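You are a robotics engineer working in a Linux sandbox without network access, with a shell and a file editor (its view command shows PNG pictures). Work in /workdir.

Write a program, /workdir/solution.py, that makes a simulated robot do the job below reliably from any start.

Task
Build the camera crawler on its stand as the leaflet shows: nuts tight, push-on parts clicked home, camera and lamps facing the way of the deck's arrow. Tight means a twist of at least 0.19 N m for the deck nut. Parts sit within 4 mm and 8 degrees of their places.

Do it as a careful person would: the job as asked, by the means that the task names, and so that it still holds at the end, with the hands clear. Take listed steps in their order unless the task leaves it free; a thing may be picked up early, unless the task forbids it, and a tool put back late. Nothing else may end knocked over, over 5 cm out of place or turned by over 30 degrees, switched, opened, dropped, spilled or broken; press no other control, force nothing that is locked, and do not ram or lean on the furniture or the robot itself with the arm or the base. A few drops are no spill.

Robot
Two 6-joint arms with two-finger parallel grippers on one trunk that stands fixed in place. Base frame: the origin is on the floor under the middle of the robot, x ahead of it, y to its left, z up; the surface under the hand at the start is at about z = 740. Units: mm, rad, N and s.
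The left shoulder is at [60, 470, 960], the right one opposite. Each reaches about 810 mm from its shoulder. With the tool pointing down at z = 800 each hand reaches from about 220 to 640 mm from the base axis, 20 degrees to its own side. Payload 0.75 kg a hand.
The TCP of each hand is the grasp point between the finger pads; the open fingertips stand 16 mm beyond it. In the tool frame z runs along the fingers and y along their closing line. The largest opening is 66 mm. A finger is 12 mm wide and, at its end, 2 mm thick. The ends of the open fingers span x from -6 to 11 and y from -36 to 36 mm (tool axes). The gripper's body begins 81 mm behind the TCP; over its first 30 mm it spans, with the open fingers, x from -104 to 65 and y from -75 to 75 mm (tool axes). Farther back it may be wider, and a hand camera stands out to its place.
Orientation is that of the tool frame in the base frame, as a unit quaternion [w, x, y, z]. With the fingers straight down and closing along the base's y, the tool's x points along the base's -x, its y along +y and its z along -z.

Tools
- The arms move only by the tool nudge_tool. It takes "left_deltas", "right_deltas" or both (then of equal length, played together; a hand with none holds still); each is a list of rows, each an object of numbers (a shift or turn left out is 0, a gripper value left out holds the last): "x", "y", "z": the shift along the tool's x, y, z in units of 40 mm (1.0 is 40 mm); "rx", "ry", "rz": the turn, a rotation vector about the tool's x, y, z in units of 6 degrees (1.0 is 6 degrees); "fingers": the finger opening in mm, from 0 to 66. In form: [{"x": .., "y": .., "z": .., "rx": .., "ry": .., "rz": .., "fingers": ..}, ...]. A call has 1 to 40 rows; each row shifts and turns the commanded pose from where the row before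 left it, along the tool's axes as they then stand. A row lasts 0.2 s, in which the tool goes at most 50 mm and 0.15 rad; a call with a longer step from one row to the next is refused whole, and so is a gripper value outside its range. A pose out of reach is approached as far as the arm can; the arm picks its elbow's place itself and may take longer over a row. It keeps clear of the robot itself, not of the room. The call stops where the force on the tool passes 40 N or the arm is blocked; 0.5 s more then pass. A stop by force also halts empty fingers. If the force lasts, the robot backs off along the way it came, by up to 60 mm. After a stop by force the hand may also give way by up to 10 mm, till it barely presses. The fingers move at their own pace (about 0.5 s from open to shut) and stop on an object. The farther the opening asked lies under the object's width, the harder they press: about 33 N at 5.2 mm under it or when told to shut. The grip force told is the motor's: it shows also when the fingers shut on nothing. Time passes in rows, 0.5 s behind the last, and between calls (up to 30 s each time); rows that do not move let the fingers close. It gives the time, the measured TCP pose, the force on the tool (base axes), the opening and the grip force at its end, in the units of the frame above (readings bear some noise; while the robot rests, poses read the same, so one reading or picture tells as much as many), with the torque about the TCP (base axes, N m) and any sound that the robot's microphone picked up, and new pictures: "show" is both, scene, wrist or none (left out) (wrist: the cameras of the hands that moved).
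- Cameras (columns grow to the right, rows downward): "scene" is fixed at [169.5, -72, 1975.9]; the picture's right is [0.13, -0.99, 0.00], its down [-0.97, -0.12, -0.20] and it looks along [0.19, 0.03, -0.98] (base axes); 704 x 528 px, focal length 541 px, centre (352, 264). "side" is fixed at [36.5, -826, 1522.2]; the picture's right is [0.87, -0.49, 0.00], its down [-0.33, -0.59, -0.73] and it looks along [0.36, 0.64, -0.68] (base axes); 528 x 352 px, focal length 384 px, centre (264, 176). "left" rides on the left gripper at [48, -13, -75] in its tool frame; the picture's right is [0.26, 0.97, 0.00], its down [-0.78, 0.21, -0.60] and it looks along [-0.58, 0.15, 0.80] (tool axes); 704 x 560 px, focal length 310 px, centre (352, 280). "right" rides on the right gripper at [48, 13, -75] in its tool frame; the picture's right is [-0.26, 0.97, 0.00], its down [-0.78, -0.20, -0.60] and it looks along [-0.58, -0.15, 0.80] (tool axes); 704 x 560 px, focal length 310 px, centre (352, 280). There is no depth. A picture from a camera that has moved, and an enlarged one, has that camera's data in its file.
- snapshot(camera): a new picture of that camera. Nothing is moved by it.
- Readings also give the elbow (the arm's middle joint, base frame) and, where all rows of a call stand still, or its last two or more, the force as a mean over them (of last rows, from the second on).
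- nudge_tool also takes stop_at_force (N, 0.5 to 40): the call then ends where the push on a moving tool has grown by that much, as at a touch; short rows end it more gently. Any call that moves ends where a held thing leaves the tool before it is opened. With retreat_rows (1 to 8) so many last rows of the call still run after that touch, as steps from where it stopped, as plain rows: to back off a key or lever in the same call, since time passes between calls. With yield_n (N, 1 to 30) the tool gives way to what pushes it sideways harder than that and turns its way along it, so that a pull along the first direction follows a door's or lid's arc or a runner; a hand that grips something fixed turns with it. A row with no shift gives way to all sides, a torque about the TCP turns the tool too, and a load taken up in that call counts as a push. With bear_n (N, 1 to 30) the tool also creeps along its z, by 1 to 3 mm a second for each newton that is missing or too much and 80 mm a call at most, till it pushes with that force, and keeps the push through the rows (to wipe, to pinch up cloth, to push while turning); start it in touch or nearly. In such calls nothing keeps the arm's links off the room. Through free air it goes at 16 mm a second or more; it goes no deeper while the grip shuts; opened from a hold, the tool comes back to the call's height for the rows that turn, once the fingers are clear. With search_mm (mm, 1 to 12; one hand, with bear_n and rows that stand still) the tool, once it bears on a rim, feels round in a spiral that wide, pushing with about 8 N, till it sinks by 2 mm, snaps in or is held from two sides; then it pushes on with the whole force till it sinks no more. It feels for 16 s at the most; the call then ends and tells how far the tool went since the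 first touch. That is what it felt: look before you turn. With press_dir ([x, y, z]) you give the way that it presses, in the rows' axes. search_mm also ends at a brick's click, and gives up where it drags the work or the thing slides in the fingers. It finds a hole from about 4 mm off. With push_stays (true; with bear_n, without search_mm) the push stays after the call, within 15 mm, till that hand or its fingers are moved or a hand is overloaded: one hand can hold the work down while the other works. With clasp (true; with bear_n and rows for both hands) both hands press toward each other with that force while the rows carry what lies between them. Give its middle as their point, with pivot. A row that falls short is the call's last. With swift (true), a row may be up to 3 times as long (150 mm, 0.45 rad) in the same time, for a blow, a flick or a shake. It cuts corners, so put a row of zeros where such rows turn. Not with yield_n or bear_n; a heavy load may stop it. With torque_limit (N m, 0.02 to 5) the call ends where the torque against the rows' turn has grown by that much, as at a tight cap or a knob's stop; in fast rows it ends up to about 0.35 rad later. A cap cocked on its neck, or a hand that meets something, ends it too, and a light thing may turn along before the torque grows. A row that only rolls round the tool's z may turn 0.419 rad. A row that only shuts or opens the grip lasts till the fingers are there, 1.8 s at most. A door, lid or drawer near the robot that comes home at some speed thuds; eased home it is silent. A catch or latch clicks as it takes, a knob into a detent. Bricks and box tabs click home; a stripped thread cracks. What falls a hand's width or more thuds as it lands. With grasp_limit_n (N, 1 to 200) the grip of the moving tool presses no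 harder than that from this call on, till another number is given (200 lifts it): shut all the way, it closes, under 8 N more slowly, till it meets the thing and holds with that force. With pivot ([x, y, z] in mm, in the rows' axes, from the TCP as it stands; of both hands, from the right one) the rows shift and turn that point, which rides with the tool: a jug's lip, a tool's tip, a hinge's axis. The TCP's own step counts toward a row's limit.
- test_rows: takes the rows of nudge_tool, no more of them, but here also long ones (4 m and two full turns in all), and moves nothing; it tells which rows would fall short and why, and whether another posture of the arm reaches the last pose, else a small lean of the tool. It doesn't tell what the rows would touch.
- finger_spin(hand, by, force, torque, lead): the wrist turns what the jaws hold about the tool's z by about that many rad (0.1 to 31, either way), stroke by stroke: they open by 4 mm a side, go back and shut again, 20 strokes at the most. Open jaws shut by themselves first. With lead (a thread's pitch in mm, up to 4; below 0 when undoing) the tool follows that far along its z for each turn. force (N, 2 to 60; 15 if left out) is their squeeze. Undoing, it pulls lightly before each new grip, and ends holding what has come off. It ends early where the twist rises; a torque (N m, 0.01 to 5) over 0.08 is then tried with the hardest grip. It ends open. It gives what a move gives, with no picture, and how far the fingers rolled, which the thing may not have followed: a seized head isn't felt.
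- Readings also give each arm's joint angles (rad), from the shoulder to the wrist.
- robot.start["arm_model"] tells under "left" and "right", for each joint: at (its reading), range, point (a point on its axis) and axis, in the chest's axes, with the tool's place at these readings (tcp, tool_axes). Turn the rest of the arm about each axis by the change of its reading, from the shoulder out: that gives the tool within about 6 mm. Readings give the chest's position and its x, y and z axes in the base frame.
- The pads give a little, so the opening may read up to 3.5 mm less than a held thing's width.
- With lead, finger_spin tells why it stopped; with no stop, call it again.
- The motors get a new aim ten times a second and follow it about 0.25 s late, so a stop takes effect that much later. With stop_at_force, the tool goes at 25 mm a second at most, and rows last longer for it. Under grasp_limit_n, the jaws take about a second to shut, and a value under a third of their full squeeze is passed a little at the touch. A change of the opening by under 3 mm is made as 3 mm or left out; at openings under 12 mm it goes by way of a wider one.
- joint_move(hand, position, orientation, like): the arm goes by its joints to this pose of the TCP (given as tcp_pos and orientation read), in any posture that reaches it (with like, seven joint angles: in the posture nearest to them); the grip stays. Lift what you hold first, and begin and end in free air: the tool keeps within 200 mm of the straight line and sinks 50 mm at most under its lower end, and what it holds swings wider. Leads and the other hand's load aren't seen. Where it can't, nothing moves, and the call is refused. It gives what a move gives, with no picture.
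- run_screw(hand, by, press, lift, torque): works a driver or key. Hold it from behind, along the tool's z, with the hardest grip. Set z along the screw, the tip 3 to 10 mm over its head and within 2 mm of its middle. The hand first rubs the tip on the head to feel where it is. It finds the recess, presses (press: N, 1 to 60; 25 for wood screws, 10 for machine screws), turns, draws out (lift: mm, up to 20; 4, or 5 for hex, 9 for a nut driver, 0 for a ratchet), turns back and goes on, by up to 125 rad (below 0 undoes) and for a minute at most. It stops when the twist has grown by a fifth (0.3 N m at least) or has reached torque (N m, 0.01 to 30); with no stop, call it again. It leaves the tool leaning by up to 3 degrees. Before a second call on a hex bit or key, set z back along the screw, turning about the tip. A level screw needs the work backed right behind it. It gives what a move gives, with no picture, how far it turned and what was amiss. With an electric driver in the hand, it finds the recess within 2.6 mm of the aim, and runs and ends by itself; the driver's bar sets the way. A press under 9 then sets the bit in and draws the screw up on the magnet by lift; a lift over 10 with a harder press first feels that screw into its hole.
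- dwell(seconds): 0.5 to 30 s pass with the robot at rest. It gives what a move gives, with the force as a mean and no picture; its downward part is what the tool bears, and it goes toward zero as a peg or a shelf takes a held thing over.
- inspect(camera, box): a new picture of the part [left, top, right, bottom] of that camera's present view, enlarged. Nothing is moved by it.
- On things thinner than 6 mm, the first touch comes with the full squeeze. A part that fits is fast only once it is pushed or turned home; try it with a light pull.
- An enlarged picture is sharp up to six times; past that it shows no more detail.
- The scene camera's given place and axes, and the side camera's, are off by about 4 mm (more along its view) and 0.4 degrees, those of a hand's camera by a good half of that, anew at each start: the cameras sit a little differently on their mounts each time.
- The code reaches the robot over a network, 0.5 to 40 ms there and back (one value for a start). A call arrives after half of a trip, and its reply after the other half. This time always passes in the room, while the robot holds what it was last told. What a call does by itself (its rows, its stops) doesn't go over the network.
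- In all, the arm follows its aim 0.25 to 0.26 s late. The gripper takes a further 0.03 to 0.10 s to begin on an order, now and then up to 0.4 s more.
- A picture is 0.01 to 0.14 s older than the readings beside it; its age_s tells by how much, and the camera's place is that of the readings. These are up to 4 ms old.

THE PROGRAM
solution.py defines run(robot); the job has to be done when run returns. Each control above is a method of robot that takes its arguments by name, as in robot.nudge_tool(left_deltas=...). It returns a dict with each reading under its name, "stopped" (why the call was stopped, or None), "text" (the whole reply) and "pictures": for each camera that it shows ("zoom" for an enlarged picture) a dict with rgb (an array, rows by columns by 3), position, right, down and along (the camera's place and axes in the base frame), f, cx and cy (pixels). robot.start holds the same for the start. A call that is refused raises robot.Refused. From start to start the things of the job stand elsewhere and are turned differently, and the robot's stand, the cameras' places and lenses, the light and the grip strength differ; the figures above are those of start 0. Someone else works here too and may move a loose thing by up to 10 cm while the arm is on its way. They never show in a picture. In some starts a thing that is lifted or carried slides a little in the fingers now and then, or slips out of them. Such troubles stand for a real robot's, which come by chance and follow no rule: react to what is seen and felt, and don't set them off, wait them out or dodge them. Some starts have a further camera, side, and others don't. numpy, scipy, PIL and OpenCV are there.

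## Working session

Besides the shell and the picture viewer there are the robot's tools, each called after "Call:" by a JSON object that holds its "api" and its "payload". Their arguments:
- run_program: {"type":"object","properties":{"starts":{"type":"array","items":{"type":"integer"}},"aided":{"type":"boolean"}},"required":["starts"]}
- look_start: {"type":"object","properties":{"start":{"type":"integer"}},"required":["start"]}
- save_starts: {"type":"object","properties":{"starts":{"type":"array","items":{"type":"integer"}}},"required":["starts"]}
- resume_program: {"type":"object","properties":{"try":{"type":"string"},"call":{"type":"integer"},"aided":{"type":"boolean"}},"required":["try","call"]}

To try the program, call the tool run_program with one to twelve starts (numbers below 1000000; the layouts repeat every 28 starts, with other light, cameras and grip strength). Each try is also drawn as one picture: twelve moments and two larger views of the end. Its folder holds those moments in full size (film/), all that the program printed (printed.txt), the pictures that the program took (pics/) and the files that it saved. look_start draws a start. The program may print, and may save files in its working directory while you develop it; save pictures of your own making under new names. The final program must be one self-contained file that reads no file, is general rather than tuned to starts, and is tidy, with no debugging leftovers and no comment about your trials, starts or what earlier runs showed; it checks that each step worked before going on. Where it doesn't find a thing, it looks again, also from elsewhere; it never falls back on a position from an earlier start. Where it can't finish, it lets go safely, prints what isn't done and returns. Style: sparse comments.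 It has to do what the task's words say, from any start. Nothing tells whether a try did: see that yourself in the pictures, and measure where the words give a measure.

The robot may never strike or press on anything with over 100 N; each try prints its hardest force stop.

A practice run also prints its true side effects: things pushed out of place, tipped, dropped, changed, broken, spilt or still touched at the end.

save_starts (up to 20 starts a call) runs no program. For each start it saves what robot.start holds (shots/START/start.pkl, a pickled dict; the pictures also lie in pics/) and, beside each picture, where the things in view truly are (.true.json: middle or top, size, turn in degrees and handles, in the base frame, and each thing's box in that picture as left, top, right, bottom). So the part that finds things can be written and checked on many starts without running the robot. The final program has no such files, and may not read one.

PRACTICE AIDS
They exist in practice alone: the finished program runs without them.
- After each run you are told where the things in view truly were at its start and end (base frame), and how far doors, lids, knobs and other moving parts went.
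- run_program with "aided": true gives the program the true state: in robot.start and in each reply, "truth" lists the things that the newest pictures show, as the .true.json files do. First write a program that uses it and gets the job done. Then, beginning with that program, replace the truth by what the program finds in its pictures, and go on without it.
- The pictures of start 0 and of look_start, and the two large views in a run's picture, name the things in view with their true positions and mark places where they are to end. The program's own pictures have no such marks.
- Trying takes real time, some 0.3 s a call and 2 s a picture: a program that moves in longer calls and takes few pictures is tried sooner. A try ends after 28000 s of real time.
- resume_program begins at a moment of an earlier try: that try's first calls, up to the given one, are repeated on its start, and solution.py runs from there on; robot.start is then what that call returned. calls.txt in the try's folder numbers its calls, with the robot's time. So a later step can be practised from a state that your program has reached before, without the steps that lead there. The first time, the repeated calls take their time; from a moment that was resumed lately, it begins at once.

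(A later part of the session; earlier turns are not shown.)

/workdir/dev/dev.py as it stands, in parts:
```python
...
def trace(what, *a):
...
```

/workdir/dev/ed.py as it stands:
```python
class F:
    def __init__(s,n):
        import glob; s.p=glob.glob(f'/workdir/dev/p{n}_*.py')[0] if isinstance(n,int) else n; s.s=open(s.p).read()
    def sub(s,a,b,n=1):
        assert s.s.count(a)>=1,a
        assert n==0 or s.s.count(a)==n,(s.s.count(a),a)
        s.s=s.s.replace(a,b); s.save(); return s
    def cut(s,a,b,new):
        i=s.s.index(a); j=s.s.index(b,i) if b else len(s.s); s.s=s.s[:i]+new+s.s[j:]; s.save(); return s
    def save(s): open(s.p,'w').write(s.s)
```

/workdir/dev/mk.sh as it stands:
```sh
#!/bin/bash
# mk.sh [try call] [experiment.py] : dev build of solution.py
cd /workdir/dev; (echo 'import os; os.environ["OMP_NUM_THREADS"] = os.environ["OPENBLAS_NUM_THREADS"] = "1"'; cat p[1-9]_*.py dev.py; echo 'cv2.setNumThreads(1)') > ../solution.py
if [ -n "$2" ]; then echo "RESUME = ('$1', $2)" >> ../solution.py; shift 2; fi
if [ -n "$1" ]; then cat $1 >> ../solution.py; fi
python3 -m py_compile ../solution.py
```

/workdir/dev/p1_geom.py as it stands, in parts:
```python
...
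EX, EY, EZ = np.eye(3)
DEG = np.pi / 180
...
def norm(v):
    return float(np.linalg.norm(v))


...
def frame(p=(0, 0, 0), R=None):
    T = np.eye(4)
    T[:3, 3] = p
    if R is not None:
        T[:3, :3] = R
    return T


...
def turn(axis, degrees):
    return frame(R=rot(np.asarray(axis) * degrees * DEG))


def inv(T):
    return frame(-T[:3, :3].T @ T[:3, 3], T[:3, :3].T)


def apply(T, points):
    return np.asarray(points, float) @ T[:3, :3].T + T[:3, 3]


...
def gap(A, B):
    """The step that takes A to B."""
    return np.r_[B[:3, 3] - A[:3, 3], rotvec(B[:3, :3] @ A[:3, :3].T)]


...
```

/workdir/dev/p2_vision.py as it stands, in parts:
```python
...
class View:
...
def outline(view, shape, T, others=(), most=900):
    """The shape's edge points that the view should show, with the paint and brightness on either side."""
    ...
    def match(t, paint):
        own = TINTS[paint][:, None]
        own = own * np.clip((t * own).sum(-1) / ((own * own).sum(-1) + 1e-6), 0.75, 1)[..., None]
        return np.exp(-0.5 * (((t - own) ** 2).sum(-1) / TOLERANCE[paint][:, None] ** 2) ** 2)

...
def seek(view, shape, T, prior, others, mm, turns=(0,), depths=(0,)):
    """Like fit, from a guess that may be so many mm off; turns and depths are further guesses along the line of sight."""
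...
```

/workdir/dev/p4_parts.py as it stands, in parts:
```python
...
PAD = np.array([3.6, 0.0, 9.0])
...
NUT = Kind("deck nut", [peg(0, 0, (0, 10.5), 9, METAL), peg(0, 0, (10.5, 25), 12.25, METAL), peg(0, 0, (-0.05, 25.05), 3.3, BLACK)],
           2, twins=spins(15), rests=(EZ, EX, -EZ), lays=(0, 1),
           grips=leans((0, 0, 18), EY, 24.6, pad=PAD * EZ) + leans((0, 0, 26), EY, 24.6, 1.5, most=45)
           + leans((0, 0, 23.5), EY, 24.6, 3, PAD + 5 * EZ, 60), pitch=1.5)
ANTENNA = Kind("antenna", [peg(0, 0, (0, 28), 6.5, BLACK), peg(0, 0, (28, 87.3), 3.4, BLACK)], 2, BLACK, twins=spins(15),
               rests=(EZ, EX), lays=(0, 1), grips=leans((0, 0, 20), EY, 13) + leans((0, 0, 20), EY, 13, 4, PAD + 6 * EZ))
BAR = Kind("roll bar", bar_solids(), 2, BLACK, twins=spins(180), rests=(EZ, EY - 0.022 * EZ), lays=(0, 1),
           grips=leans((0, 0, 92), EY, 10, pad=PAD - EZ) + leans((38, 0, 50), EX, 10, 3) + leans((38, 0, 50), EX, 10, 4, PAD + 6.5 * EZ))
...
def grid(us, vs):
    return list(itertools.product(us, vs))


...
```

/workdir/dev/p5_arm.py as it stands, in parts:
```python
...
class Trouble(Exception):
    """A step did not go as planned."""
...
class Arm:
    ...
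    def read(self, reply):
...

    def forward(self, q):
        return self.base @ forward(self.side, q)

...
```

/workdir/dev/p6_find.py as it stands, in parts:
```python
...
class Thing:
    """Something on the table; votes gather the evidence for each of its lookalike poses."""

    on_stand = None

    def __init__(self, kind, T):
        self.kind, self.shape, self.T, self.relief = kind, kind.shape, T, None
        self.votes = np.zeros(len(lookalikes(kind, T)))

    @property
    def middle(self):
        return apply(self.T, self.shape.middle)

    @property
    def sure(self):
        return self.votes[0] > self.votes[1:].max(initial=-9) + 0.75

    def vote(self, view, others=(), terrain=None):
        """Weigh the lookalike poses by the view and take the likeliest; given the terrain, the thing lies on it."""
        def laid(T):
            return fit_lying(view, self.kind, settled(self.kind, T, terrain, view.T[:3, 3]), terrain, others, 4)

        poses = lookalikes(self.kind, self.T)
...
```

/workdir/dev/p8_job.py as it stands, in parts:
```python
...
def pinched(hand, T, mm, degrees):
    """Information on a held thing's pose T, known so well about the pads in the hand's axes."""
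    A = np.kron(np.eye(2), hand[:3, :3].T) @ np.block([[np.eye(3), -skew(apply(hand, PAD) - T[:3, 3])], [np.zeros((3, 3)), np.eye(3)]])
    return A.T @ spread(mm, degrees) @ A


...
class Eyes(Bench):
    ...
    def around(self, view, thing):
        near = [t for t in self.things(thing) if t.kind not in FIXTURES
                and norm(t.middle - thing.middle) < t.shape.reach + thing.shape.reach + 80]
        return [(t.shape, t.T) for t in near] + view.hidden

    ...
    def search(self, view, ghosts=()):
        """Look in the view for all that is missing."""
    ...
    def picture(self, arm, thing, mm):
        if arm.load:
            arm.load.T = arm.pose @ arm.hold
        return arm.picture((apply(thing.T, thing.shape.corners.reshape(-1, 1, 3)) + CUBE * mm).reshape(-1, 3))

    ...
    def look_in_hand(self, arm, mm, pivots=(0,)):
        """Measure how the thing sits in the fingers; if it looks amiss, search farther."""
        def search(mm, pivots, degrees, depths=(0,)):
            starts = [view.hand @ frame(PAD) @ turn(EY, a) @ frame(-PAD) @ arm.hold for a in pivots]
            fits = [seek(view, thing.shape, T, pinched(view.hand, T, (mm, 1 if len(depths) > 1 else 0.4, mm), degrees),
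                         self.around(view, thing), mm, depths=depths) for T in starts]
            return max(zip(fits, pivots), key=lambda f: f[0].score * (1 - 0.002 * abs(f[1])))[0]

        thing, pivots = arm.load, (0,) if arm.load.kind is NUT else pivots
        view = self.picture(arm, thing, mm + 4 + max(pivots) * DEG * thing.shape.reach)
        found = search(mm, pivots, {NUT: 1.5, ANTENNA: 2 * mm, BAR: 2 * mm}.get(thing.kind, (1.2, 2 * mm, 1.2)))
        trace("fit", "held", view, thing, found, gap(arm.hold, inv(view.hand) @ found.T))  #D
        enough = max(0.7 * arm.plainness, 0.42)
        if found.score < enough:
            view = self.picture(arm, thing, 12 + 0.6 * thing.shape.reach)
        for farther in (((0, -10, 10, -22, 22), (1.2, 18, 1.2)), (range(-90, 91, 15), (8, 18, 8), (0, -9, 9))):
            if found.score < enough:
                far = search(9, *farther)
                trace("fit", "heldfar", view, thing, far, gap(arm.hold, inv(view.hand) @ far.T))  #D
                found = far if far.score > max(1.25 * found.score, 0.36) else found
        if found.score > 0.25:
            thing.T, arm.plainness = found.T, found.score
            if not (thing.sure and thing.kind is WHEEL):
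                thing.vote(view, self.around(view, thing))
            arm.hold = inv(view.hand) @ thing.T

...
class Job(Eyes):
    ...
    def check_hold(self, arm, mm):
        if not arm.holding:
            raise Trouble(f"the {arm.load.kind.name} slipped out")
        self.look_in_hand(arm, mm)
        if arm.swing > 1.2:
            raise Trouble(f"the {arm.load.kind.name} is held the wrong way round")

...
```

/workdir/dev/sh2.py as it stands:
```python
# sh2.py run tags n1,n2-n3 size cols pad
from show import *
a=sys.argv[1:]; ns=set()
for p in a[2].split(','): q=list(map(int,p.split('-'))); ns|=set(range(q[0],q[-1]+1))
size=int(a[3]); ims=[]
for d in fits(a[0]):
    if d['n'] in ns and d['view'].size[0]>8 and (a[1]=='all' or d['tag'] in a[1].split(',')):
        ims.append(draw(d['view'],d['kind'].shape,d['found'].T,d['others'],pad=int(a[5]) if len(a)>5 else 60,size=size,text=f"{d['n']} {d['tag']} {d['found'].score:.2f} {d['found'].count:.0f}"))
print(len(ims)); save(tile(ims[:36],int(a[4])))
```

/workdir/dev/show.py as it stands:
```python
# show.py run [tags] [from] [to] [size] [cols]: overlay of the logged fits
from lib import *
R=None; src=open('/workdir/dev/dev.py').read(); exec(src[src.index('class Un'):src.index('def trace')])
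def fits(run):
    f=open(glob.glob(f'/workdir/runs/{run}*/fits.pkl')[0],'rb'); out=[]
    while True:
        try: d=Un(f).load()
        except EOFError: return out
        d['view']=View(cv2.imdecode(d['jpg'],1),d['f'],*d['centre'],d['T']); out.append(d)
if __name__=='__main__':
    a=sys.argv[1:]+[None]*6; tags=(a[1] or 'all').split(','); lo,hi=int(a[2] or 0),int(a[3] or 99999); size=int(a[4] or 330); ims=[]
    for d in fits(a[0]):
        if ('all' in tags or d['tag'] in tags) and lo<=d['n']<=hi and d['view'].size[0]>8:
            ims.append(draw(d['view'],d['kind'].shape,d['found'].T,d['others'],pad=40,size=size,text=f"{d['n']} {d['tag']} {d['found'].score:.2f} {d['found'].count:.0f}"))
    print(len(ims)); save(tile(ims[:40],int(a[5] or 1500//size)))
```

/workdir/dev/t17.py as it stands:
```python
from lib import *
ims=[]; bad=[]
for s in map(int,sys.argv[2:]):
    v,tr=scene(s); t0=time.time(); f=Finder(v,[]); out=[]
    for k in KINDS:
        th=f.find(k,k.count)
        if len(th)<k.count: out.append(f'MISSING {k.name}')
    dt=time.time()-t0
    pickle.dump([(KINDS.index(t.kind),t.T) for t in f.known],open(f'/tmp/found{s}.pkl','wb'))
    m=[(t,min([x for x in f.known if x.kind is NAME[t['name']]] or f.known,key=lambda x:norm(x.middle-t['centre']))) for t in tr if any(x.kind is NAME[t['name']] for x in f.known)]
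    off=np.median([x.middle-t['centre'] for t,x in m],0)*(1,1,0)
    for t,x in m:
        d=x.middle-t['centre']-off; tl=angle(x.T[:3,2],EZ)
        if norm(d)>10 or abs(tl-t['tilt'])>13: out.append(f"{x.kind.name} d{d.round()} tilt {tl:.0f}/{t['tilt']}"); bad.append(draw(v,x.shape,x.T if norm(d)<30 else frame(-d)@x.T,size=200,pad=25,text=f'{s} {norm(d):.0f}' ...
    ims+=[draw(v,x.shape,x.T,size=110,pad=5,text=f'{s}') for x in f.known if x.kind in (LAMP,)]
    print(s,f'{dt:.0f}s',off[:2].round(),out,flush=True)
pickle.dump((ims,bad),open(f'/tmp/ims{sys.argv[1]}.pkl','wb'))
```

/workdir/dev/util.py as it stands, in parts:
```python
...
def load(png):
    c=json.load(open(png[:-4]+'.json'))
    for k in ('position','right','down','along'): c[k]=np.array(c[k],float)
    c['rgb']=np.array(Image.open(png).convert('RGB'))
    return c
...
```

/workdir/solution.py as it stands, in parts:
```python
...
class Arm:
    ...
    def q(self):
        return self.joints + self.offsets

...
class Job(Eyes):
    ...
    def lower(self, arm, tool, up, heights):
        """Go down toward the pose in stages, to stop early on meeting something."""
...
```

View /workdir/pics/m.png

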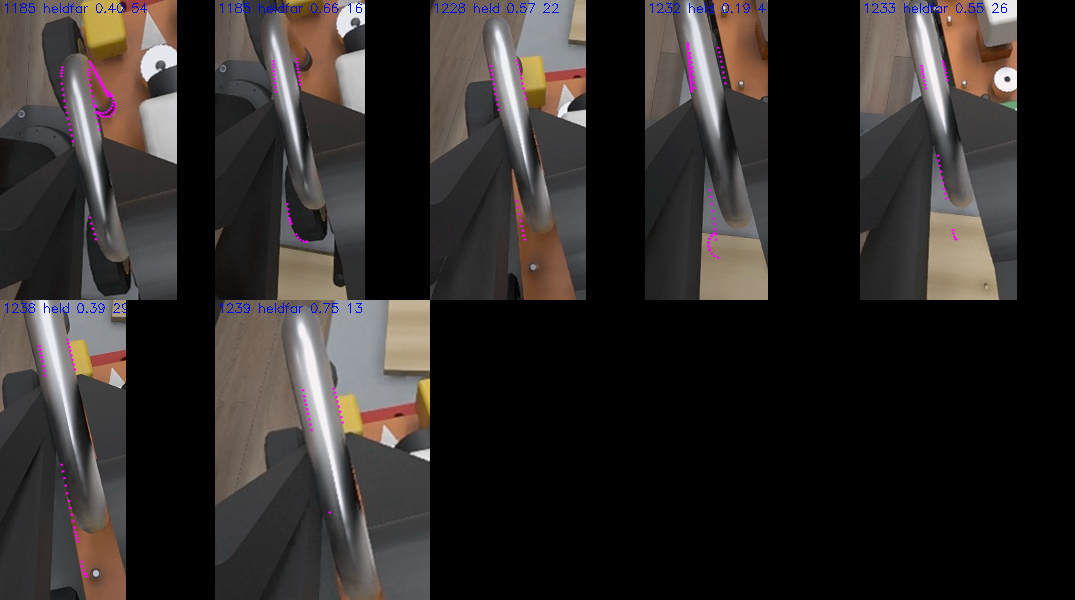

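```bash
cd /workdir/dev; cat p4_parts.py | sed -n 60,184p
```

```text
def rack_solids():
    return [box((-168, 168), (-134.5, 134.5), (0, 9), WOOD), *walls(132, -88, (9.5, 9.5), 9, (9, 24), WOOD),
            *(box((x, x + 40), (-22, 118), (9, 31), WOOD) for x in (30, 120)),
            *(box((x - 3.6, x + 3.6), (-3.6, 3.6), (9, 19), WOOD) for x in (-62, -128)),
            *(peg(x, y, (9, 20), 2, WOOD) for x, y in ((-62, 108.5), (-62, 58.5), *itertools.product((-15.5, 60.5), (-68, -114))))]


def leans(centre, axis, width, cost=0.0, pad=PAD, most=180):
    """Tool poses that pinch at centre along axis, up to most degrees from above, each with its width and its cost."""
    R = np.c_[np.cross(axis, np.roll(axis, 1)), axis, np.roll(axis, 1)]
    poses = [frame(centre, R) @ turn(EY, degrees) @ turn(EZ, roll) @ shift(*-pad)
             for degrees in range(0, 360, 15) for roll in (0, 180)]
    return [(T, width, cost) for T in poses if angle(T[:3, 2], -EZ) < most + 1]


def spins(step):
    return [turn(EZ, degrees) for degrees in range(0, 360, step)]


class Kind:
    """A kind of thing. It looks the same in its twin poses and can lie with each of its rests pointing up;
    lays are the rests that it may be put down in."""

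    def __init__(self, name, solids, count=1, key=None, twins=spins(360), rests=(EZ,), lays=(0,), grips=(), pitch=2.0):
        self.name, self.count, self.key, self.twins = name, count, key, np.array(twins)
        self.shape = Shape(solids, pitch)
        self.rests = [self.resting(unit(up)) for up in rests]
        self.lays = [self.rests[i] for i in lays]
        self.grips, self.widths, self.grip_costs = (np.array([grip[i] for grip in grips]) for i in range(3))

    def resting(self, up):
        T = frame(R=align(up, EZ) if up[2] > -0.999 else rot(EX * np.pi))
        return shift(*-apply(T, self.shape.middle)[:2], -apply(T, self.shape.skin)[:, 2].min()) @ T

    def twin_near(self, T, guess):
        return min(T @ self.twins, key=lambda S: norm(gap(S, guess) * (1, 1, 1, 50, 50, 50)))


def propped(x, z, degrees):
    return np.array([x, np.tan(degrees * DEG), z])


SIX_WAYS = (EZ, EY, -EY, EX, -EX, -EZ)
LEAFLET = Kind("leaflet", [hull([(x + t, y, z) for x, z in ((0, 3), (149, 260)) for y in (-210, 210) for t in (0, 3)], WHITE)],
               key=WHITE, pitch=6)
RACK = Kind("parts rack", rack_solids(), key=WOOD, pitch=4)
BOARD = Kind("board", [box((-167, 167), (-128, 128), (0, 9), WOOD),
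                       *(box((x - 5, x + 5), (-106, -22), (9, 18), WOOD) for x in (-8, 132))], key=WOOD, pitch=4)
STAND = Kind("stand", stand_solids(), key=MOSS, twins=spins(180),
             grips=[g for j in BOTH for z, cost in ((54.4, 0), (56, 0.5))
                    for g in leans((44, j * 32.4, z), EY, 7.2, cost, most=45) + leans((44.5, j * 32.4, z), EX, 21, cost + 1, most=45)])
CHASSIS = Kind("chassis", chassis_solids(), key=SLATE, twins=spins(180), grips=leans((0, 0, 14), EY, 56))
DECK = Kind("deck", deck_solids(), key=ORANGE, grips=leans((0, 0, 15), EY, 30.6) + leans((0, 0, 15), EX, 30.6))
WHEEL = Kind("wheel unit", [box((-17, 17), (-20, 20), (-13.5, 15.2), METAL), box((-12.2, 12.2), (-16.8, 1.9), (14.6, 15.4), BLACK),
                            rod((0, 29.4, 0), (0, 51.3, 0), 37, BLACK), rod((0, 29.2, 0), (0, 52.2, 0), 22, YELLOW),
                            rod((0, 20, 0), (0, 29.4, 0), 2, METAL)], 4, BLACK,
             rests=(propped(0, 1, 25.6), EZ, propped(1, 0, 22.5), propped(-1, 0, 22.5), propped(0, -1, 23.8), -EY, EY), lays=(0, 2, 3, 5),
             grips=leans((0, 2, 10), EX, 34, most=60) + leans((0, 0, 12.5), EX, 34, 0.4, most=45) + leans((0, -2, 0), EX, 34, 0.3)
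             + leans((0, -2, 1), EZ, 29.5, 0.3)
             + [(turn(EY, a) @ T, *rest) for a in range(0, 360, 30) for T, *rest in leans((0, 41, 31), EY, 24, 3, most=15)])
BATTERY = Kind("battery", [bevelled(35, 17.5, 13.5, 1.5, BLUE)], key=BLUE, twins=spins(180),
               rests=(EZ, EY, -EZ, EX), lays=(0, 1, 3),
               grips=leans((0, 0, 8.5), EY, 35, most=60) + leans((0, 0, 0), EY, 35, 0.3) + leans((0, 0, 0), EZ, 27, 0.3)
               + leans((22, 0, 0), EY, 35, 1))
RECEIVER = Kind("receiver", [bevelled(12, 20, 12, 1.4, GREEN)], key=GREEN, twins=spins(180),
                rests=(EZ, EX, -EZ, EY), lays=(0, 1),
                grips=leans((0, 0, 4), EY, 40, most=75) + leans((0, 0, 2), EX, 24) + leans((0, 0, 0), EY, 40, 0.3))
BUMPER = Kind("bumper", [box((-11, 11), (-45, 45), (0, 20), RED, 1.5), *(peg(0, j * 16, (-0.05, 20.05), 3.6, BLACK) for j in BOTH)],
              2, RED, twins=spins(180) + [shift(z=20) @ turn(axis, 180) for axis in (EX, EY)], rests=(EZ, EX, EY), lays=(0, 1, 2),
              grips=leans((0, 0, 21.5), EX, 22, most=45) + leans((0, 0, 11), EX, 22) + leans((0, 0, 10), EZ, 20)
              + leans((0, 34, 10), EZ, 20, 1) + leans((0, 34, 10), EX, 22, 1))
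CAMERA = Kind("mast camera", [box((-9, 9), (-9, 9), (0, 46), BLACK), box((-26, 22), (-20, 20), (46, 82), WHITE, 3.5),
                              rod((22, 0, 64), (34, 0, 64), 13, BLACK)], key=BLACK, rests=SIX_WAYS, lays=(1, 2, 3, 5),
              grips=leans((0, 0, 64), EY, 40) + leans((4, 0, 64), EX, 60, 0.7) + leans((-18, 0, 64), EZ, 36, 1)
              + [g for axis in (EX, EY) for g in leans((0, 0, 32), axis, 18, 1.5) + leans((0, 0, 18), axis, 18, 2.5)])
LAMP = Kind("lamp", [*walls(0, 0, (4.5, 4.5), 4.5, (0, 12), YELLOW), box((-13.7, 13.7), (-11.7, 11.7), (12, 36), YELLOW, 2),
                     rod((13, 0, 24), (14.7, 0, 24), 9, METAL)], 2, YELLOW, rests=SIX_WAYS, lays=(0, 1, 2, 3),
            grips=leans((0, 0, 24), EY, 24) + leans((0.5, 0, 24), EX, 29) + leans((0, 0, 18), EZ, 36, 1.5))
NUT = Kind("deck nut", [peg(0, 0, (0, 10.5), 9, METAL), peg(0, 0, (10.5, 25), 12.25, METAL), peg(0, 0, (-0.05, 25.05), 3.3, BLACK)],
           2, twins=spins(15), rests=(EZ, EX, -EZ), lays=(0, 1),
           grips=leans((0, 0, 18), EY, 24.6, pad=PAD * EZ) + leans((0, 0, 26), EY, 24.6, 1.5, most=45)
           + leans((0, 0, 23.5), EY, 24.6, 3, PAD + 5 * EZ, 60), pitch=1.5)
ANTENNA = Kind("antenna", [peg(0, 0, (0, 28), 6.5, BLACK), peg(0, 0, (28, 87.3), 3.4, BLACK)], 2, BLACK, twins=spins(15),
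               rests=(EZ, EX), lays=(0, 1), grips=leans((0, 0, 20), EY, 13) + leans((0, 0, 20), EY, 13, 4, PAD + 6 * EZ))
BAR = Kind("roll bar", bar_solids(), 2, BLACK, twins=spins(180), rests=(EZ, EY - 0.022 * EZ), lays=(0, 1),
           grips=leans((0, 0, 92), EY, 10, pad=PAD - EZ) + leans((38, 0, 50), EX, 10, 3) + leans((38, 0, 50), EX, 10, 4, PAD + 6.5 * EZ))
FIXTURES = (LEAFLET, RACK, BOARD)
KINDS = (*FIXTURES, STAND, DECK, CHASSIS, BATTERY, RECEIVER, BUMPER, WHEEL, LAMP, CAMERA, BAR, ANTENNA, NUT)
RACK_PLACES = {WHEEL: [shift(x, y, 47) @ turn(EZ, 90) for x in (50, 140) for y in (5.5, 93.5)],
               BAR: [shift(22.5, y, 9) for y in (-68, -114)],
               ANTENNA: [shift(-62, y, 9) for y in (108.5, 58.5)]}


def tips(centre, opening, *axes):
    """Tool poses with the fingertips, so far apart along one of the axes, on a part's top."""
    return opening, np.array([T for axis in axes for T, *_ in leans(centre, axis, opening, pad=TIP, most=45)])


PRESSES = {CHASSIS: tips((0, 0, 26), 44, EY), WHEEL: tips((0, 2, 15.2), 18, EX, EY), BATTERY: tips((0, 0, 13.5), 20, EX, EY),
           BUMPER: tips((0, 0, 20), 50, EY), DECK: tips((0, 0, 4), 56, EX, EY), NUT: tips((0, 0, 25), 13, EY),
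           RECEIVER: tips((0, 0, 12), 12, EX, EY), CAMERA: tips((0, 0, 82), 14, EX, EY), LAMP: tips((0, 0, 36), 5, EX, EY),
           ANTENNA: tips((0, 0, 88.8), 0, EY), BAR: tips((0, 0, 97), 26, EX)}


def mark(normal, level, inside, beside, lookalikes):
    """A label, lens or hole on one face: points in it and beside it, and the poses that only it tells apart."""
    u, v = np.roll(normal, 1), np.roll(normal, 2)
    return Mark(normal, *(np.array([normal * level + a * u + b * v for a, b in p]) for p in (inside, beside)), lookalikes)


def grid(us, vs):
    return list(itertools.product(us, vs))


Mark = namedtuple("Mark", "normal inside beside lookalikes")
MARKS = {
    WHEEL: mark(EZ, 15.3, grid((-7, 0, 7), (-12, -7, -2)), grid((-8, 0, 8), (7, 11, 15)), [turn(EY, a) for a in (90, 180, 270)]),
    LAMP: mark(EX, 14.5, grid((-4, 0, 4), (20, 24, 28)), grid((-9.3, 9.3), (14.7, 33.3)), spins(90)[1:]),
    BUMPER: mark(EZ, 20, grid((-1, 1), (-17, -15, 15, 17)), grid((-3, 3), (-28, 0, 28)),
                 [shift(z=10) @ turn(EY, 90) @ shift(z=-10)]),
    BATTERY: mark(EZ, 13.5, grid(range(-24, 25, 2), (-1.5, 0, 1.5)), grid(range(-24, 25, 8), (-9, 9)), [turn(EX, 180)]),
    RECEIVER: mark(EZ, 12, grid((-1.5, 0, 1.5), range(-13, 14)), grid((-7.5, 7.5), range(-12, 13, 6)),
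                   [turn(EY, a) for a in (90, 180, 270)]),
    NUT: mark(EZ, 25, grid((-1, 1), (-1, 1)), grid((-5, 5), (-5, 5)), []),
}
```

```bash
cd /workdir/dev; sed -n '/^def seek/,/^def mosaic/p' p2_vision.py | head -40; cat > t72.py <<'E'
import re,glob,sys
for f in sorted(glob.glob('/workdir/runs/04[0-9]_start*/log.txt')):
    L=open(f).read().split('\n'); base=None
    for i,l in enumerate(L):
        m=re.match(r'\[(\d+)\] fit (held|heldfar) ([a-z ]+) ([\d.]+) (\d+) (\[.*?\])',l)
        if not m: continue
        n,tag,kind,s,c,g=m.groups(); s=float(s); c=int(c)
        if tag=='held': base=(s,c); continue
        if s>max(1.25*base[0],0.36):
            rel=next((x for x in L[i:i+8] if 'RELERR' in x or 'TROUBLE' in x),'')
            rel=re.search(r'tool (\[.*?\])|TROUBLE (.{25})',rel)
            print(f[14:27],n,kind,base,'->',s,c,re.sub(r'\s+',' ',g),re.sub(r'\s+',' ',rel.group(0)) if rel else '')
            base=(s,c)
E
python3 t72.py | cut -c1-170 | grep -v "^04[1-4]" | head -70; cat /tmp/t17.txt | cut -c1-150 | grep -v "\[\]$"
```

```text
def seek(view, shape, T, prior, others, mm, turns=(0,), depths=(0,)):
    """Like fit, from a guess that may be so many mm off; turns and depths are further guesses along the line of sight."""
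    middle = apply(T, shape.middle)
    view = view.cut(middle, 1.5 * shape.reach + 2 * mm + 10)
    fine, sight = view.grain(middle), unit(middle - view.T[:3, 3])
    rough = view.shrunk(mm / 11 / fine)
    grain, best = rough.grain(middle), Fit(T, 0.0, 0.0, prior)
    for degrees, depth in itertools.product(turns, depths):
        start = frame(middle + sight * depth, rot(sight * degrees * DEG)) @ shift(*-middle) @ T
        line = outline(rough, shape, start, others)
        if len(line.weight) > 7:
            step = best_shift(rough, line, start, int(np.ceil(mm / grain)))[0]
            start = moved(start, np.r_[rough.T[:3, :2] @ step * grain, 0, 0, 0])
            best = max(best, fit([rough], shape, T, prior, others, (4, 3), start), key=lambda f: f.score)
    while best.count and grain > 1.2 * fine:
        grain = max(grain / 2.5, fine)
        best = fit([view.shrunk(grain / fine)], shape, T, prior, others, (5, 3), best.T)
    return best


def white_balance(view):
    """Gains that give the table its usual grey."""
    x, y = np.mgrid[330:680:5, -450:700:5].reshape(2, -1)
    points = np.c_[x, y, np.full(len(x), TABLE)]
    points = points[view.shows(points, 3)]
    if len(points) < 200:
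        return np.ones(3)
    rgb = view.sample(view.pixels(points))
    rgb = rgb[np.linalg.norm(tint(rgb) - tint(TABLE_GREY), axis=1) < 0.17]
    if len(rgb) < 100:
        return np.ones(3)
    level = rgb.mean(1)
    return TABLE_GREY / np.median(rgb[level > 0.6 * np.percentile(level, 85)], axis=0)


def mosaic(whole, tiles):
040_start1015 265 wheel unit (0.34, 152) -> 0.71 156 [ 0.5 -0.1 3. -0.1 -5.4 0.1] 
040_start1015 289 bumper (0.39, 97) -> 0.68 94 [-4.9 -0.8 3.4 1.8 -0.5 -0.2] 
040_start1015 968 deck (0.37, 264) -> 0.53 266 [ 0.1 -0.6 -0.9 2.2 2. -1.3] tool [-1.1 0.4 -0.4]
040_start1017 519 wheel unit (0.44, 143) -> 0.57 129 [-0.5 1.5 -0.1 -1.7 -0. -0.7] tool [ 0.7 -0.6 0.6]
040_start1018 108 lamp (0.41, 60) -> 0.6 58 [ 0.2 -0.2 -0.9 -0.4 -4.2 -0.5] 
040_start1019 239 wheel unit (0.29, 102) -> 0.46 82 [ 0.4 -0.1 -3.4 0.2 1.1 -0.1] tool [-1.4 -0. -0.4]
040_start1019 343 wheel unit (0.42, 166) -> 0.6 161 [-1.1 -1.6 3. 3. 0.7 1.3] tool [0.5 0.1 0.4]
040_start1020 617 deck nut (0.13, 52) -> 0.45 51 [-7.7 0.1 -0.1 0.2 -0.3 0.1] tool [ 3.5 -0.4 -3.4]
040_start1021 221 lamp (0.41, 35) -> 0.54 36 [-0.9 -0.2 -0.8 -0.1 -0.8 -0.1] 
045_start1022 351 wheel unit (0.37, 195) -> 0.53 177 [-1.9 -0.8 1.9 1.7 13.2 -4. ] tool [ 0.8 1.9 -5.8]
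045_start1022 410 wheel unit (0.17, 148) -> 0.45 132 [-1.4 3.2 3.1 -1.6 -0.4 -7.2] 
045_start1022 523 bumper (0.2, 108) -> 0.38 100 [ 4.8 -0.8 -1.6 1.4 13.7 -0.4] tool [ 30.1 0.4 -10.1]
045_start1022 533 bumper (0.24, 92) -> 0.42 82 [ 19. 0.3 -11.6 0. 32.4 -0.6] TROUBLE the bumper is held the wr
045_start1022 1396 antenna (0.45, 49) -> 0.61 44 [-1.4 0.1 10. -0.3 5.6 -0.4] 
045_start1024 346 chassis (0.47, 418) -> 0.75 418 [-0.9 0.2 -1.8 -1.8 -5.3 0.3] tool [-1.6 0.7 -0.1]
045_start1026 942 deck nut (0.18, 62) -> 0.4 59 [ 4.4 0.1 3.4 -0.3 19.9 0. ] 
045_start1026 945 deck nut (0.25, 65) -> 0.68 54 [ 1.4 -2.4 -10.6 5.4 30.8 -9.9] TROUBLE the left arm was stopped:
045_start1027 386 wheel unit (0.21, 166) -> 0.37 170 [ 4.9 -0. -2. -0.4 -5.5 3.5] 
045_start1027 386 wheel unit (0.37, 170) -> 0.64 144 [ 5.1 0.7 -4. -0.6 -5. 7.4] 
045_start1027 413 wheel unit (0.27, 178) -> 0.65 180 [-4.6 0.3 -2.7 -0.9 -0.2 -0.1] tool [ 0.8 0.4 -1.7]
045_start1027 1185 roll bar (0.45, 52) -> 0.66 16 [-31.6 -17.7 -30.8 7.1 -26.5 8.7] tool [16.4 8.8 12.2]
045_start1027 1233 roll bar (0.19, 41) -> 0.55 26 [-20.5 -0.3 -4. 1.1 -13. -1.5] tool [25.9 3.6 -3.9]
045_start1027 1239 roll bar (0.39, 29) -> 0.75 13 [ 3.1 -0.9 12.5 0.8 5.5 -0.1] tool [25.9 3.6 -3.9]
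045_start1027 1257 roll bar (0.29, 30) -> 0.46 30 [-14.9 -0.5 -21.4 0.2 -11.8 0.1] tool [31.2 6.1 5. ]
045_start1027 1274 roll bar (0.41, 20) -> 0.54 29 [13.4 1. 17.5 -0.4 7.2 -0.7] tool [ 12.6 4. -22. ]
045_start1027 1293 roll bar (0.24, 37) -> 0.52 31 [ 6.1 0.6 5.4 -0.3 3.9 -0.1] tool [ 20.9 5.8 -14.1]
045_start1027 1309 roll bar (0.36, 29) -> 0.54 38 [22.1 0.6 12.6 0.4 14.6 -1. ] 
045_start1028 134 mast camera (0.17, 130) -> 0.73 121 [ 9.8 4. 5.3 -3.3 -2.1 9.5] 
045_start1028 732 deck nut (0.44, 59) -> 0.6 54 [ -8.8 0.1 -3. -0. -22.6 -0.1] TROUBLE the deck nut has swung in
045_start1028 1482 roll bar (0.43, 64) -> 0.59 52 [-2. -7. -1.4 3.8 -0.6 2.2] tool [2. 2.2 1.1]
```

```bash
cd /workdir/dev; grep -n "RELERR lamp\|hover lamp\|felt lamp\|seen lamp" ../runs/045_start1028/log.txt | cut -c1-150; grep -n "^\[12[0-7][0-9]\]" ../runs/045_start1028/log.txt | grep -i "reach\|nudge" | head -5; grep -n "1199\|1200\|1201\|1202\|1203" ../runs/045_start1028/calls.txt | cut -c1-260 | head; python3 sh2.py 045_start1028 held,base 1195-1219 380 4 120; cat /tmp/t17.txt | cut -c1-150
```

```text
708:[1101] say hover lamp [ 1.5 -1.8 14.7 -0.1  0.1  0. ] F [7.3 7.  0.2] w 22.90 t 2052
713:[1105] say seen lamp [-0.1  0.2  1.4  0.5  0.5 -0.1] F [-4.9 -3.4  0. ] w 22.90 t 2056
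741:[1182] say hover lamp [-0.5 -1.3 13.5  0.4  0.2 -0.1] F [-8.6 -9.7 -3.4] w 22.90 t 2182
745:[1185] say felt lamp [-1.1 -0.7  0.7  1.8 -2.   0.5] F [-2.6 -2.8  2.4] w 22.90 t 2193
747:[1186] say seen lamp [-8.   2.9  1.1  8.3 10.8  0.9] F [-2.6 -2.8  2.4] w 22.90 t 2193
754:[1201] say hover lamp [ 1.5 -1.1 15.1  0.3 -0.1 -0.1] F [5.2 4.8 1.5] w 22.90 t 2210
757:[1203] say felt lamp [10.1 -0.6  3.3 -0.5 -2.2 -2.3] F [10.5 13.8  3.2] w 22.90 t 2220
759:[1204] say seen lamp [12.  -1.8  3.4 -2.5 -5.7 -2.8] F [10.5 13.8  3.2] w 22.90 t 2220
766:[1215] say hover lamp [ 1.8 -1.3 14.  -0.6 -0.3 -0. ] F [-1.7 -2.9 -0.6] w 22.90 t 2232
769:[1217] say felt lamp [ 3.6  1.3 13.8  1.6 -2.1 -0.5] F [-6.1 -8.3  7.8] w 22.90 t 2251
771:[1218] say seen lamp [ 6.   0.1 12.2 -1.3 -7.7 -0.6] F [-6.1 -8.3  7.8] w 22.90 t 2251
778:[1233] say hover lamp [-1.9  0.7 15.2  0.3  0.1  0.2] F [2.9 4.  0. ] w 22.90 t 2268
781:[1235] say felt lamp [ 3.1  2.4 14.   1.  -1.4 -0.5] F [ -5.2 -14.3  10.3] w 22.90 t 2287
783:[1236] say seen lamp [ 6.2  0.8 12.9 -2.4 -8.2 -0.6] F [ -5.2 -14.3  10.3] w 22.90 t 2287
790:[1251] say hover lamp [ 1.1  1.8 13.7 -0.5 -0.  -0. ] F [ -7.6 -10.8  -1.8] w 22.90 t 2304
793:[1253] say felt lamp [ 6.8  4.7 14.1  1.1 -3.1  0.9] F [ 9.1  2.7 13.7] w 22.90 t 2323
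795:[1254] say seen lamp [ 8.8  3.9 12.3 -1.1 -8.   0.5] F [ 9.1  2.7 13.7] w 22.90 t 2323
802:[1266] say hover lamp [-0.6 -1.8 14.9  0.2  0.3 -0.1] F [-3.4 -5.  -1.6] w 22.90 t 2336
805:[1268] say felt lamp [ 4.8 -2.1 14.   0.4 -2.8 -0.2] F [ -3.  -14.8   9.8] w 22.90 t 2355
807:[1269] say seen lamp [ 7.1 -3.2 12.2 -2.2 -8.  -0.6] F [ -3.  -14.8   9.8] w 22.90 t 2355
827:[1316] say hover lamp [-0.2 -0.7 12.6 -0.5  0.4 -0.1] F [-0.8 -0.6 -0.3] w 26.80 t 2422
831:[1319] say felt lamp [ 1.6  1.2  0.1  1.6 -1.5 -0.1] F [-0.5  0.4  3.5] w 26.80 t 2432
833:[1320] say seen lamp [ 0.8 -0.   0.1 -2.6  1.  -0.3] F [-0.5  0.4  3.5] w 26.80 t 2432
756:[1203] TEXT nudge_tool the right tool went since the first touch: [5.3, 0.7, -11.0] | stopped in row 5 (right hand): it sank and bears again, or is held from two sides CMD=MEAS
768:[1217] TEXT nudge_tool the right tool went since the first touch: [0.1, -1.3, 0.1]
780:[1235] TEXT nudge_tool the right tool went since the first touch: [0.0, 0.2, 0.2]
792:[1253] TEXT nudge_tool the right tool went since the first touch: [2.2, 0.5, 0.4]
804:[1268] TEXT nudge_tool the right tool went since the first touch: [1.2, -2.0, 0.0]
640:640 1199.4 s nudge_tool
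641:641 1200.9 s nudge_tool
642:642 1201.8 s nudge_tool
1199:1199 2207.4 s nudge_tool
1200:1200 2208.9 s nudge_tool
1201:1201 2210.5 s nudge_tool
1202:1202 2211.8 s nudge_tool
1203:1203 2220.3 s nudge_tool
8
```

View /workdir/pics/m.png

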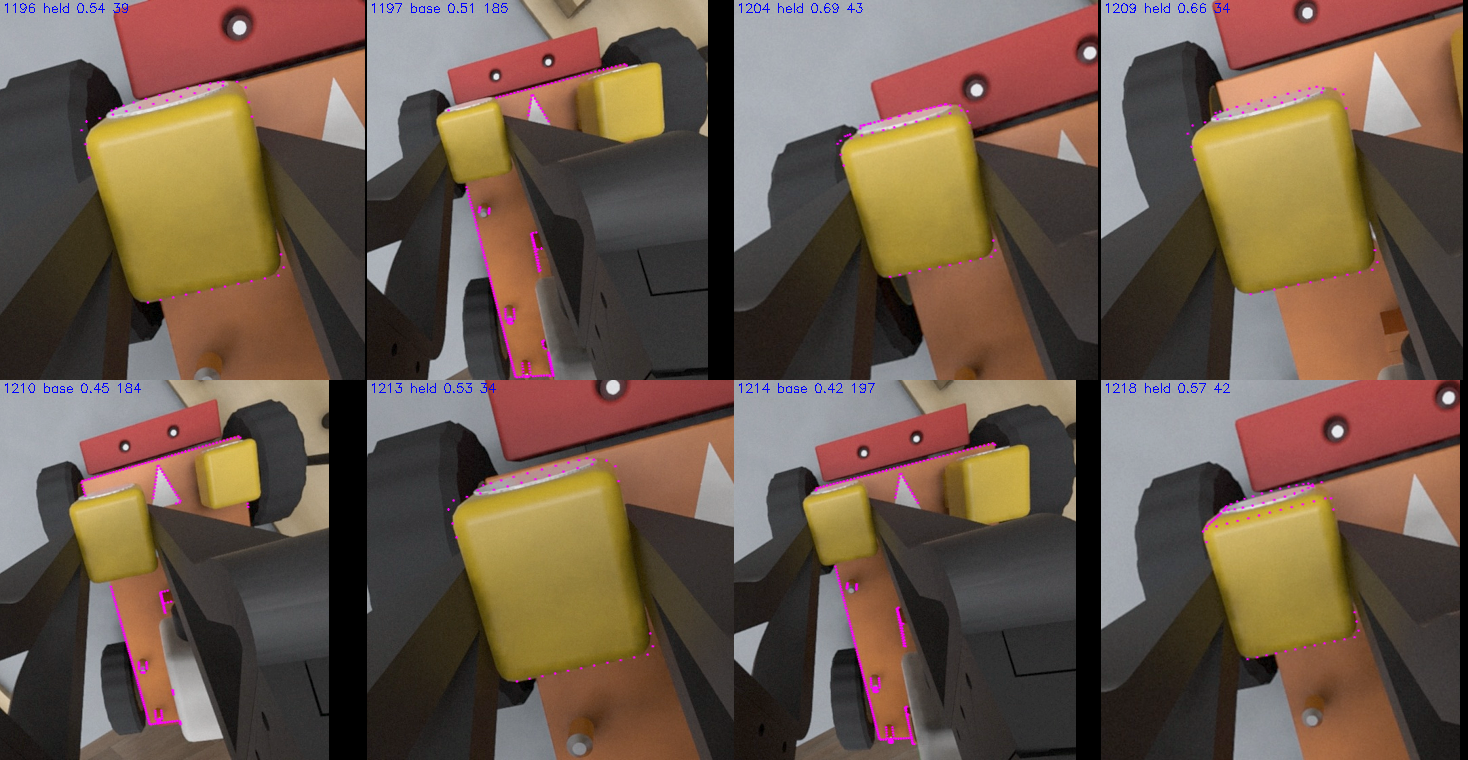

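```bash
cd /workdir/dev; sed -n '/^def fit(/,/^def best_shift/p' p2_vision.py | head -60; cat > e.py <<'E'
from ed import *
f=F(8)
f.cut('''        def search(mm, pivots, degrees, depths=(0,)):''','''        if found.score > 0.25:
            thing.T, arm.plainness''','''        def search(mm, degrees, pivots, slides=((0, 0),), depths=(0,)):
            others, fits = self.around(view, thing), []
            plenty = 0.75 * outline(view, thing.shape, view.hand @ arm.hold, others).weight.sum() + 1
            for a, (x, z) in grid(pivots, slides):
                T = view.hand @ frame(PAD + (x, 0, z)) @ turn(EY, a) @ frame(-PAD) @ arm.hold
                f = seek(view, thing.shape, T, pinched(view.hand, T, (mm, 1 if len(depths) > 1 else 0.4, mm), degrees), others, mm, depths=depths)
                fits.append((f._replace(score=f.score * min(1, f.count / plenty)), 1 - 0.002 * abs(a)))
            return max(fits, key=lambda f: f[0].score * f[1])[0]

        thing, pivots = arm.load, (0,) if arm.load.kind is NUT else pivots
        view = self.picture(arm, thing, mm + 4 + max(pivots) * DEG * thing.shape.reach)
        found = search(mm, {NUT: 1.5, ANTENNA: 2 * mm, BAR: 2 * mm}.get(thing.kind, (1.2, 2 * mm, 1.2)), pivots)
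        trace("fit", "held", view, thing, found, gap(arm.hold, inv(view.hand) @ found.T))  #D
        enough = max(0.7 * arm.plainness, 0.42)
        if found.score < enough:
            view = self.picture(arm, thing, 12 + 0.6 * thing.shape.reach)
        slides = [s for s in grid(range(-36, 37, 18), (-18, 0, 18)) if norm(s) < thing.shape.reach]
        for farther in (((1.2, 18, 1.2), (0, -10, 10, -22, 22)), ((3, 10, 3), (0,), slides), ((8, 18, 8), range(-90, 91, 15), [(0, 0)], (0, -9, 9))):
            if found.score < enough:
                far = search(9, *farther)
                trace("fit", "heldfar", view, thing, far, gap(arm.hold, inv(view.hand) @ far.T))  #D
                found = far if far.score > max(1.25 * found.score, 0.36) else found
''')
f.sub('''        if arm.swing > 1.2:
            raise Trouble(f"the {arm.load.kind.name} is held the wrong way round")''','''        if arm.swing > 1.2 or arm.slide > 15:
            raise Trouble(f"the {arm.load.kind.name} is not held as it was meant to be")''')
F(5).sub('''    def forward(self, q):''','''    @property
    def slide(self):
        """How far the load has slid in the fingers from the grip that was meant."""
        return norm(apply(self.hold @ self.load.kind.grips[self.pick.grip], PAD) - PAD)

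    def forward(self, q):''')
E
python3 e.py; grep -n "^def norm\|^norm" -A2 p1_geom.py; cat /tmp/t17.txt | cut -c1-150
```

```text
def fit(views, shape, T, prior, others=(), spans=(6, 3, 2), start=None):
    """Refine the pose by the shape's edges in the views; prior is the information that T itself carries."""
    guess, T = T, T if start is None else start
    score, count, info = 0.0, 0.0, prior
    for span in spans:
        seen = []
        for view in views:
            line = outline(view, shape, T, others(view) if callable(others) else others)
            if len(line.weight) > 3:
                seen.append((view, line, *edge_choices(view, line, T, span)))
        if not seen:
            return Fit(T, 0.0, 0.0, prior)
        for width in np.geomspace(span * 0.7, max(span * 0.25, 0.6), 4):
            info, pull, hits, count = prior.copy(), prior @ gap(T, guess), 0.0, 0.0
            for view, line, places, scores in seen:
                world = apply(T, line.points)
                c = apply(inv(view.T), world)
                misses = places - (view.pixels(world) * line.across).sum(1)[:, None]
                odds = scores * np.exp(-0.5 * (misses / width) ** 2)
                pick = odds.argmax(1)[:, None]
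                miss, w = np.take_along_axis(misses, pick, 1)[:, 0], odds.max(1) * line.weight
                g = np.c_[line.across, -(line.across * c[:, :2]).sum(1) / c[:, 2]] * view.f / c[:, 2:] @ view.T[:3, :3].T
                J = np.c_[g, np.cross(world - T[:3, 3], g)]
                trust = w / (1 + len(w) / 150) / (width ** 2 + (0.25 / view.grain(T[:3, 3])) ** 2)
                info += J.T @ (J * trust[:, None])
                pull += J.T @ (miss * trust)
                slack = max(1.0, 0.5 / view.grain(T[:3, 3]))
                hits += line.weight @ (scores * np.exp(-0.5 * (misses / slack) ** 2)).max(1)
                count += line.weight.sum()
            T = moved(T, np.linalg.solve(info, pull))
            score = hits / count
    return Fit(T, float(score), float(count), info)


def seek(view, shape, T, prior, others, mm, turns=(0,), depths=(0,)):
    """Like fit, from a guess that may be so many mm off; turns and depths are further guesses along the line of sight."""
    middle = apply(T, shape.middle)
    view = view.cut(middle, 1.5 * shape.reach + 2 * mm + 10)
    fine, sight = view.grain(middle), unit(middle - view.T[:3, 3])
    rough = view.shrunk(mm / 11 / fine)
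    grain, best = rough.grain(middle), Fit(T, 0.0, 0.0, prior)
    for degrees, depth in itertools.product(turns, depths):
        start = frame(middle + sight * depth, rot(sight * degrees * DEG)) @ shift(*-middle) @ T
        line = outline(rough, shape, start, others)
        if len(line.weight) > 7:
            step = best_shift(rough, line, start, int(np.ceil(mm / grain)))[0]
            start = moved(start, np.r_[rough.T[:3, :2] @ step * grain, 0, 0, 0])
            best = max(best, fit([rough], shape, T, prior, others, (4, 3), start), key=lambda f: f.score)
    while best.count and grain > 1.2 * fine:
        grain = max(grain / 2.5, fine)
        best = fit([view.shrunk(grain / fine)], shape, T, prior, others, (5, 3), best.T)
    return best


def white_balance(view):
    """Gains that give the table its usual grey."""
    x, y = np.mgrid[330:680:5, -450:700:5].reshape(2, -1)
    points = np.c_[x, y, np.full(len(x), TABLE)]
    points = points[view.shows(points, 3)]
    if len(points) < 200:
24:def norm(v):
25-    return float(np.linalg.norm(v))
26-
```

```bash
cd /workdir/dev; while pgrep -f t17.py >/dev/null; do sleep 5; done; sleep 3; cut -c1-150 /tmp/t17.txt | head -32; ./mk.sh; python3 -c "
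import ast;ast.parse(open('/workdir/solution.py').read())"
```

```text
0 20s [-6.  9.] []
1 18s [6. 0.] []
2 16s [-9.  4.] []
3 15s [-7.  5.] []
4 16s [-3.  8.] []
5 16s [ 8. -9.] []
6 17s [-9.  3.] []
7 15s [-10.   7.] ['mast camera d[-0.  7. 10.] tilt 84/78']
8 17s [ 8. -2.] []
9 14s [-10.   2.] []
10 15s [2. 4.] []
11 13s [1. 0.] []
12 12s [ 5. -5.] []
13 24s [ 3. -1.] []
14 20s [1. 4.] []
15 19s [-1. -5.] []
16 19s [6. 6.] []
17 19s [-0. 10.] []
18 15s [5. 9.] []
19 15s [-2.  1.] ['wheel unit d[ 4. -0.  2.] tilt 81/61', 'mast camera d[-5. -3.  8.] tilt 87/86']
20 15s [ 8. -1.] []
21 15s [-9. -1.] []
22 17s [ 0. -7.] []
23 17s [-0. -4.] ['wheel unit d[-2. -1.  2.] tilt 90/26']
24 15s [3. 6.] []
25 24s [15. -6.] ['MISSING deck nut', 'deck nut d[ 85. 145.   1.] tilt 0/90']
26 16s [-2. -8.] []
27 15s [ 6. -7.] []
```

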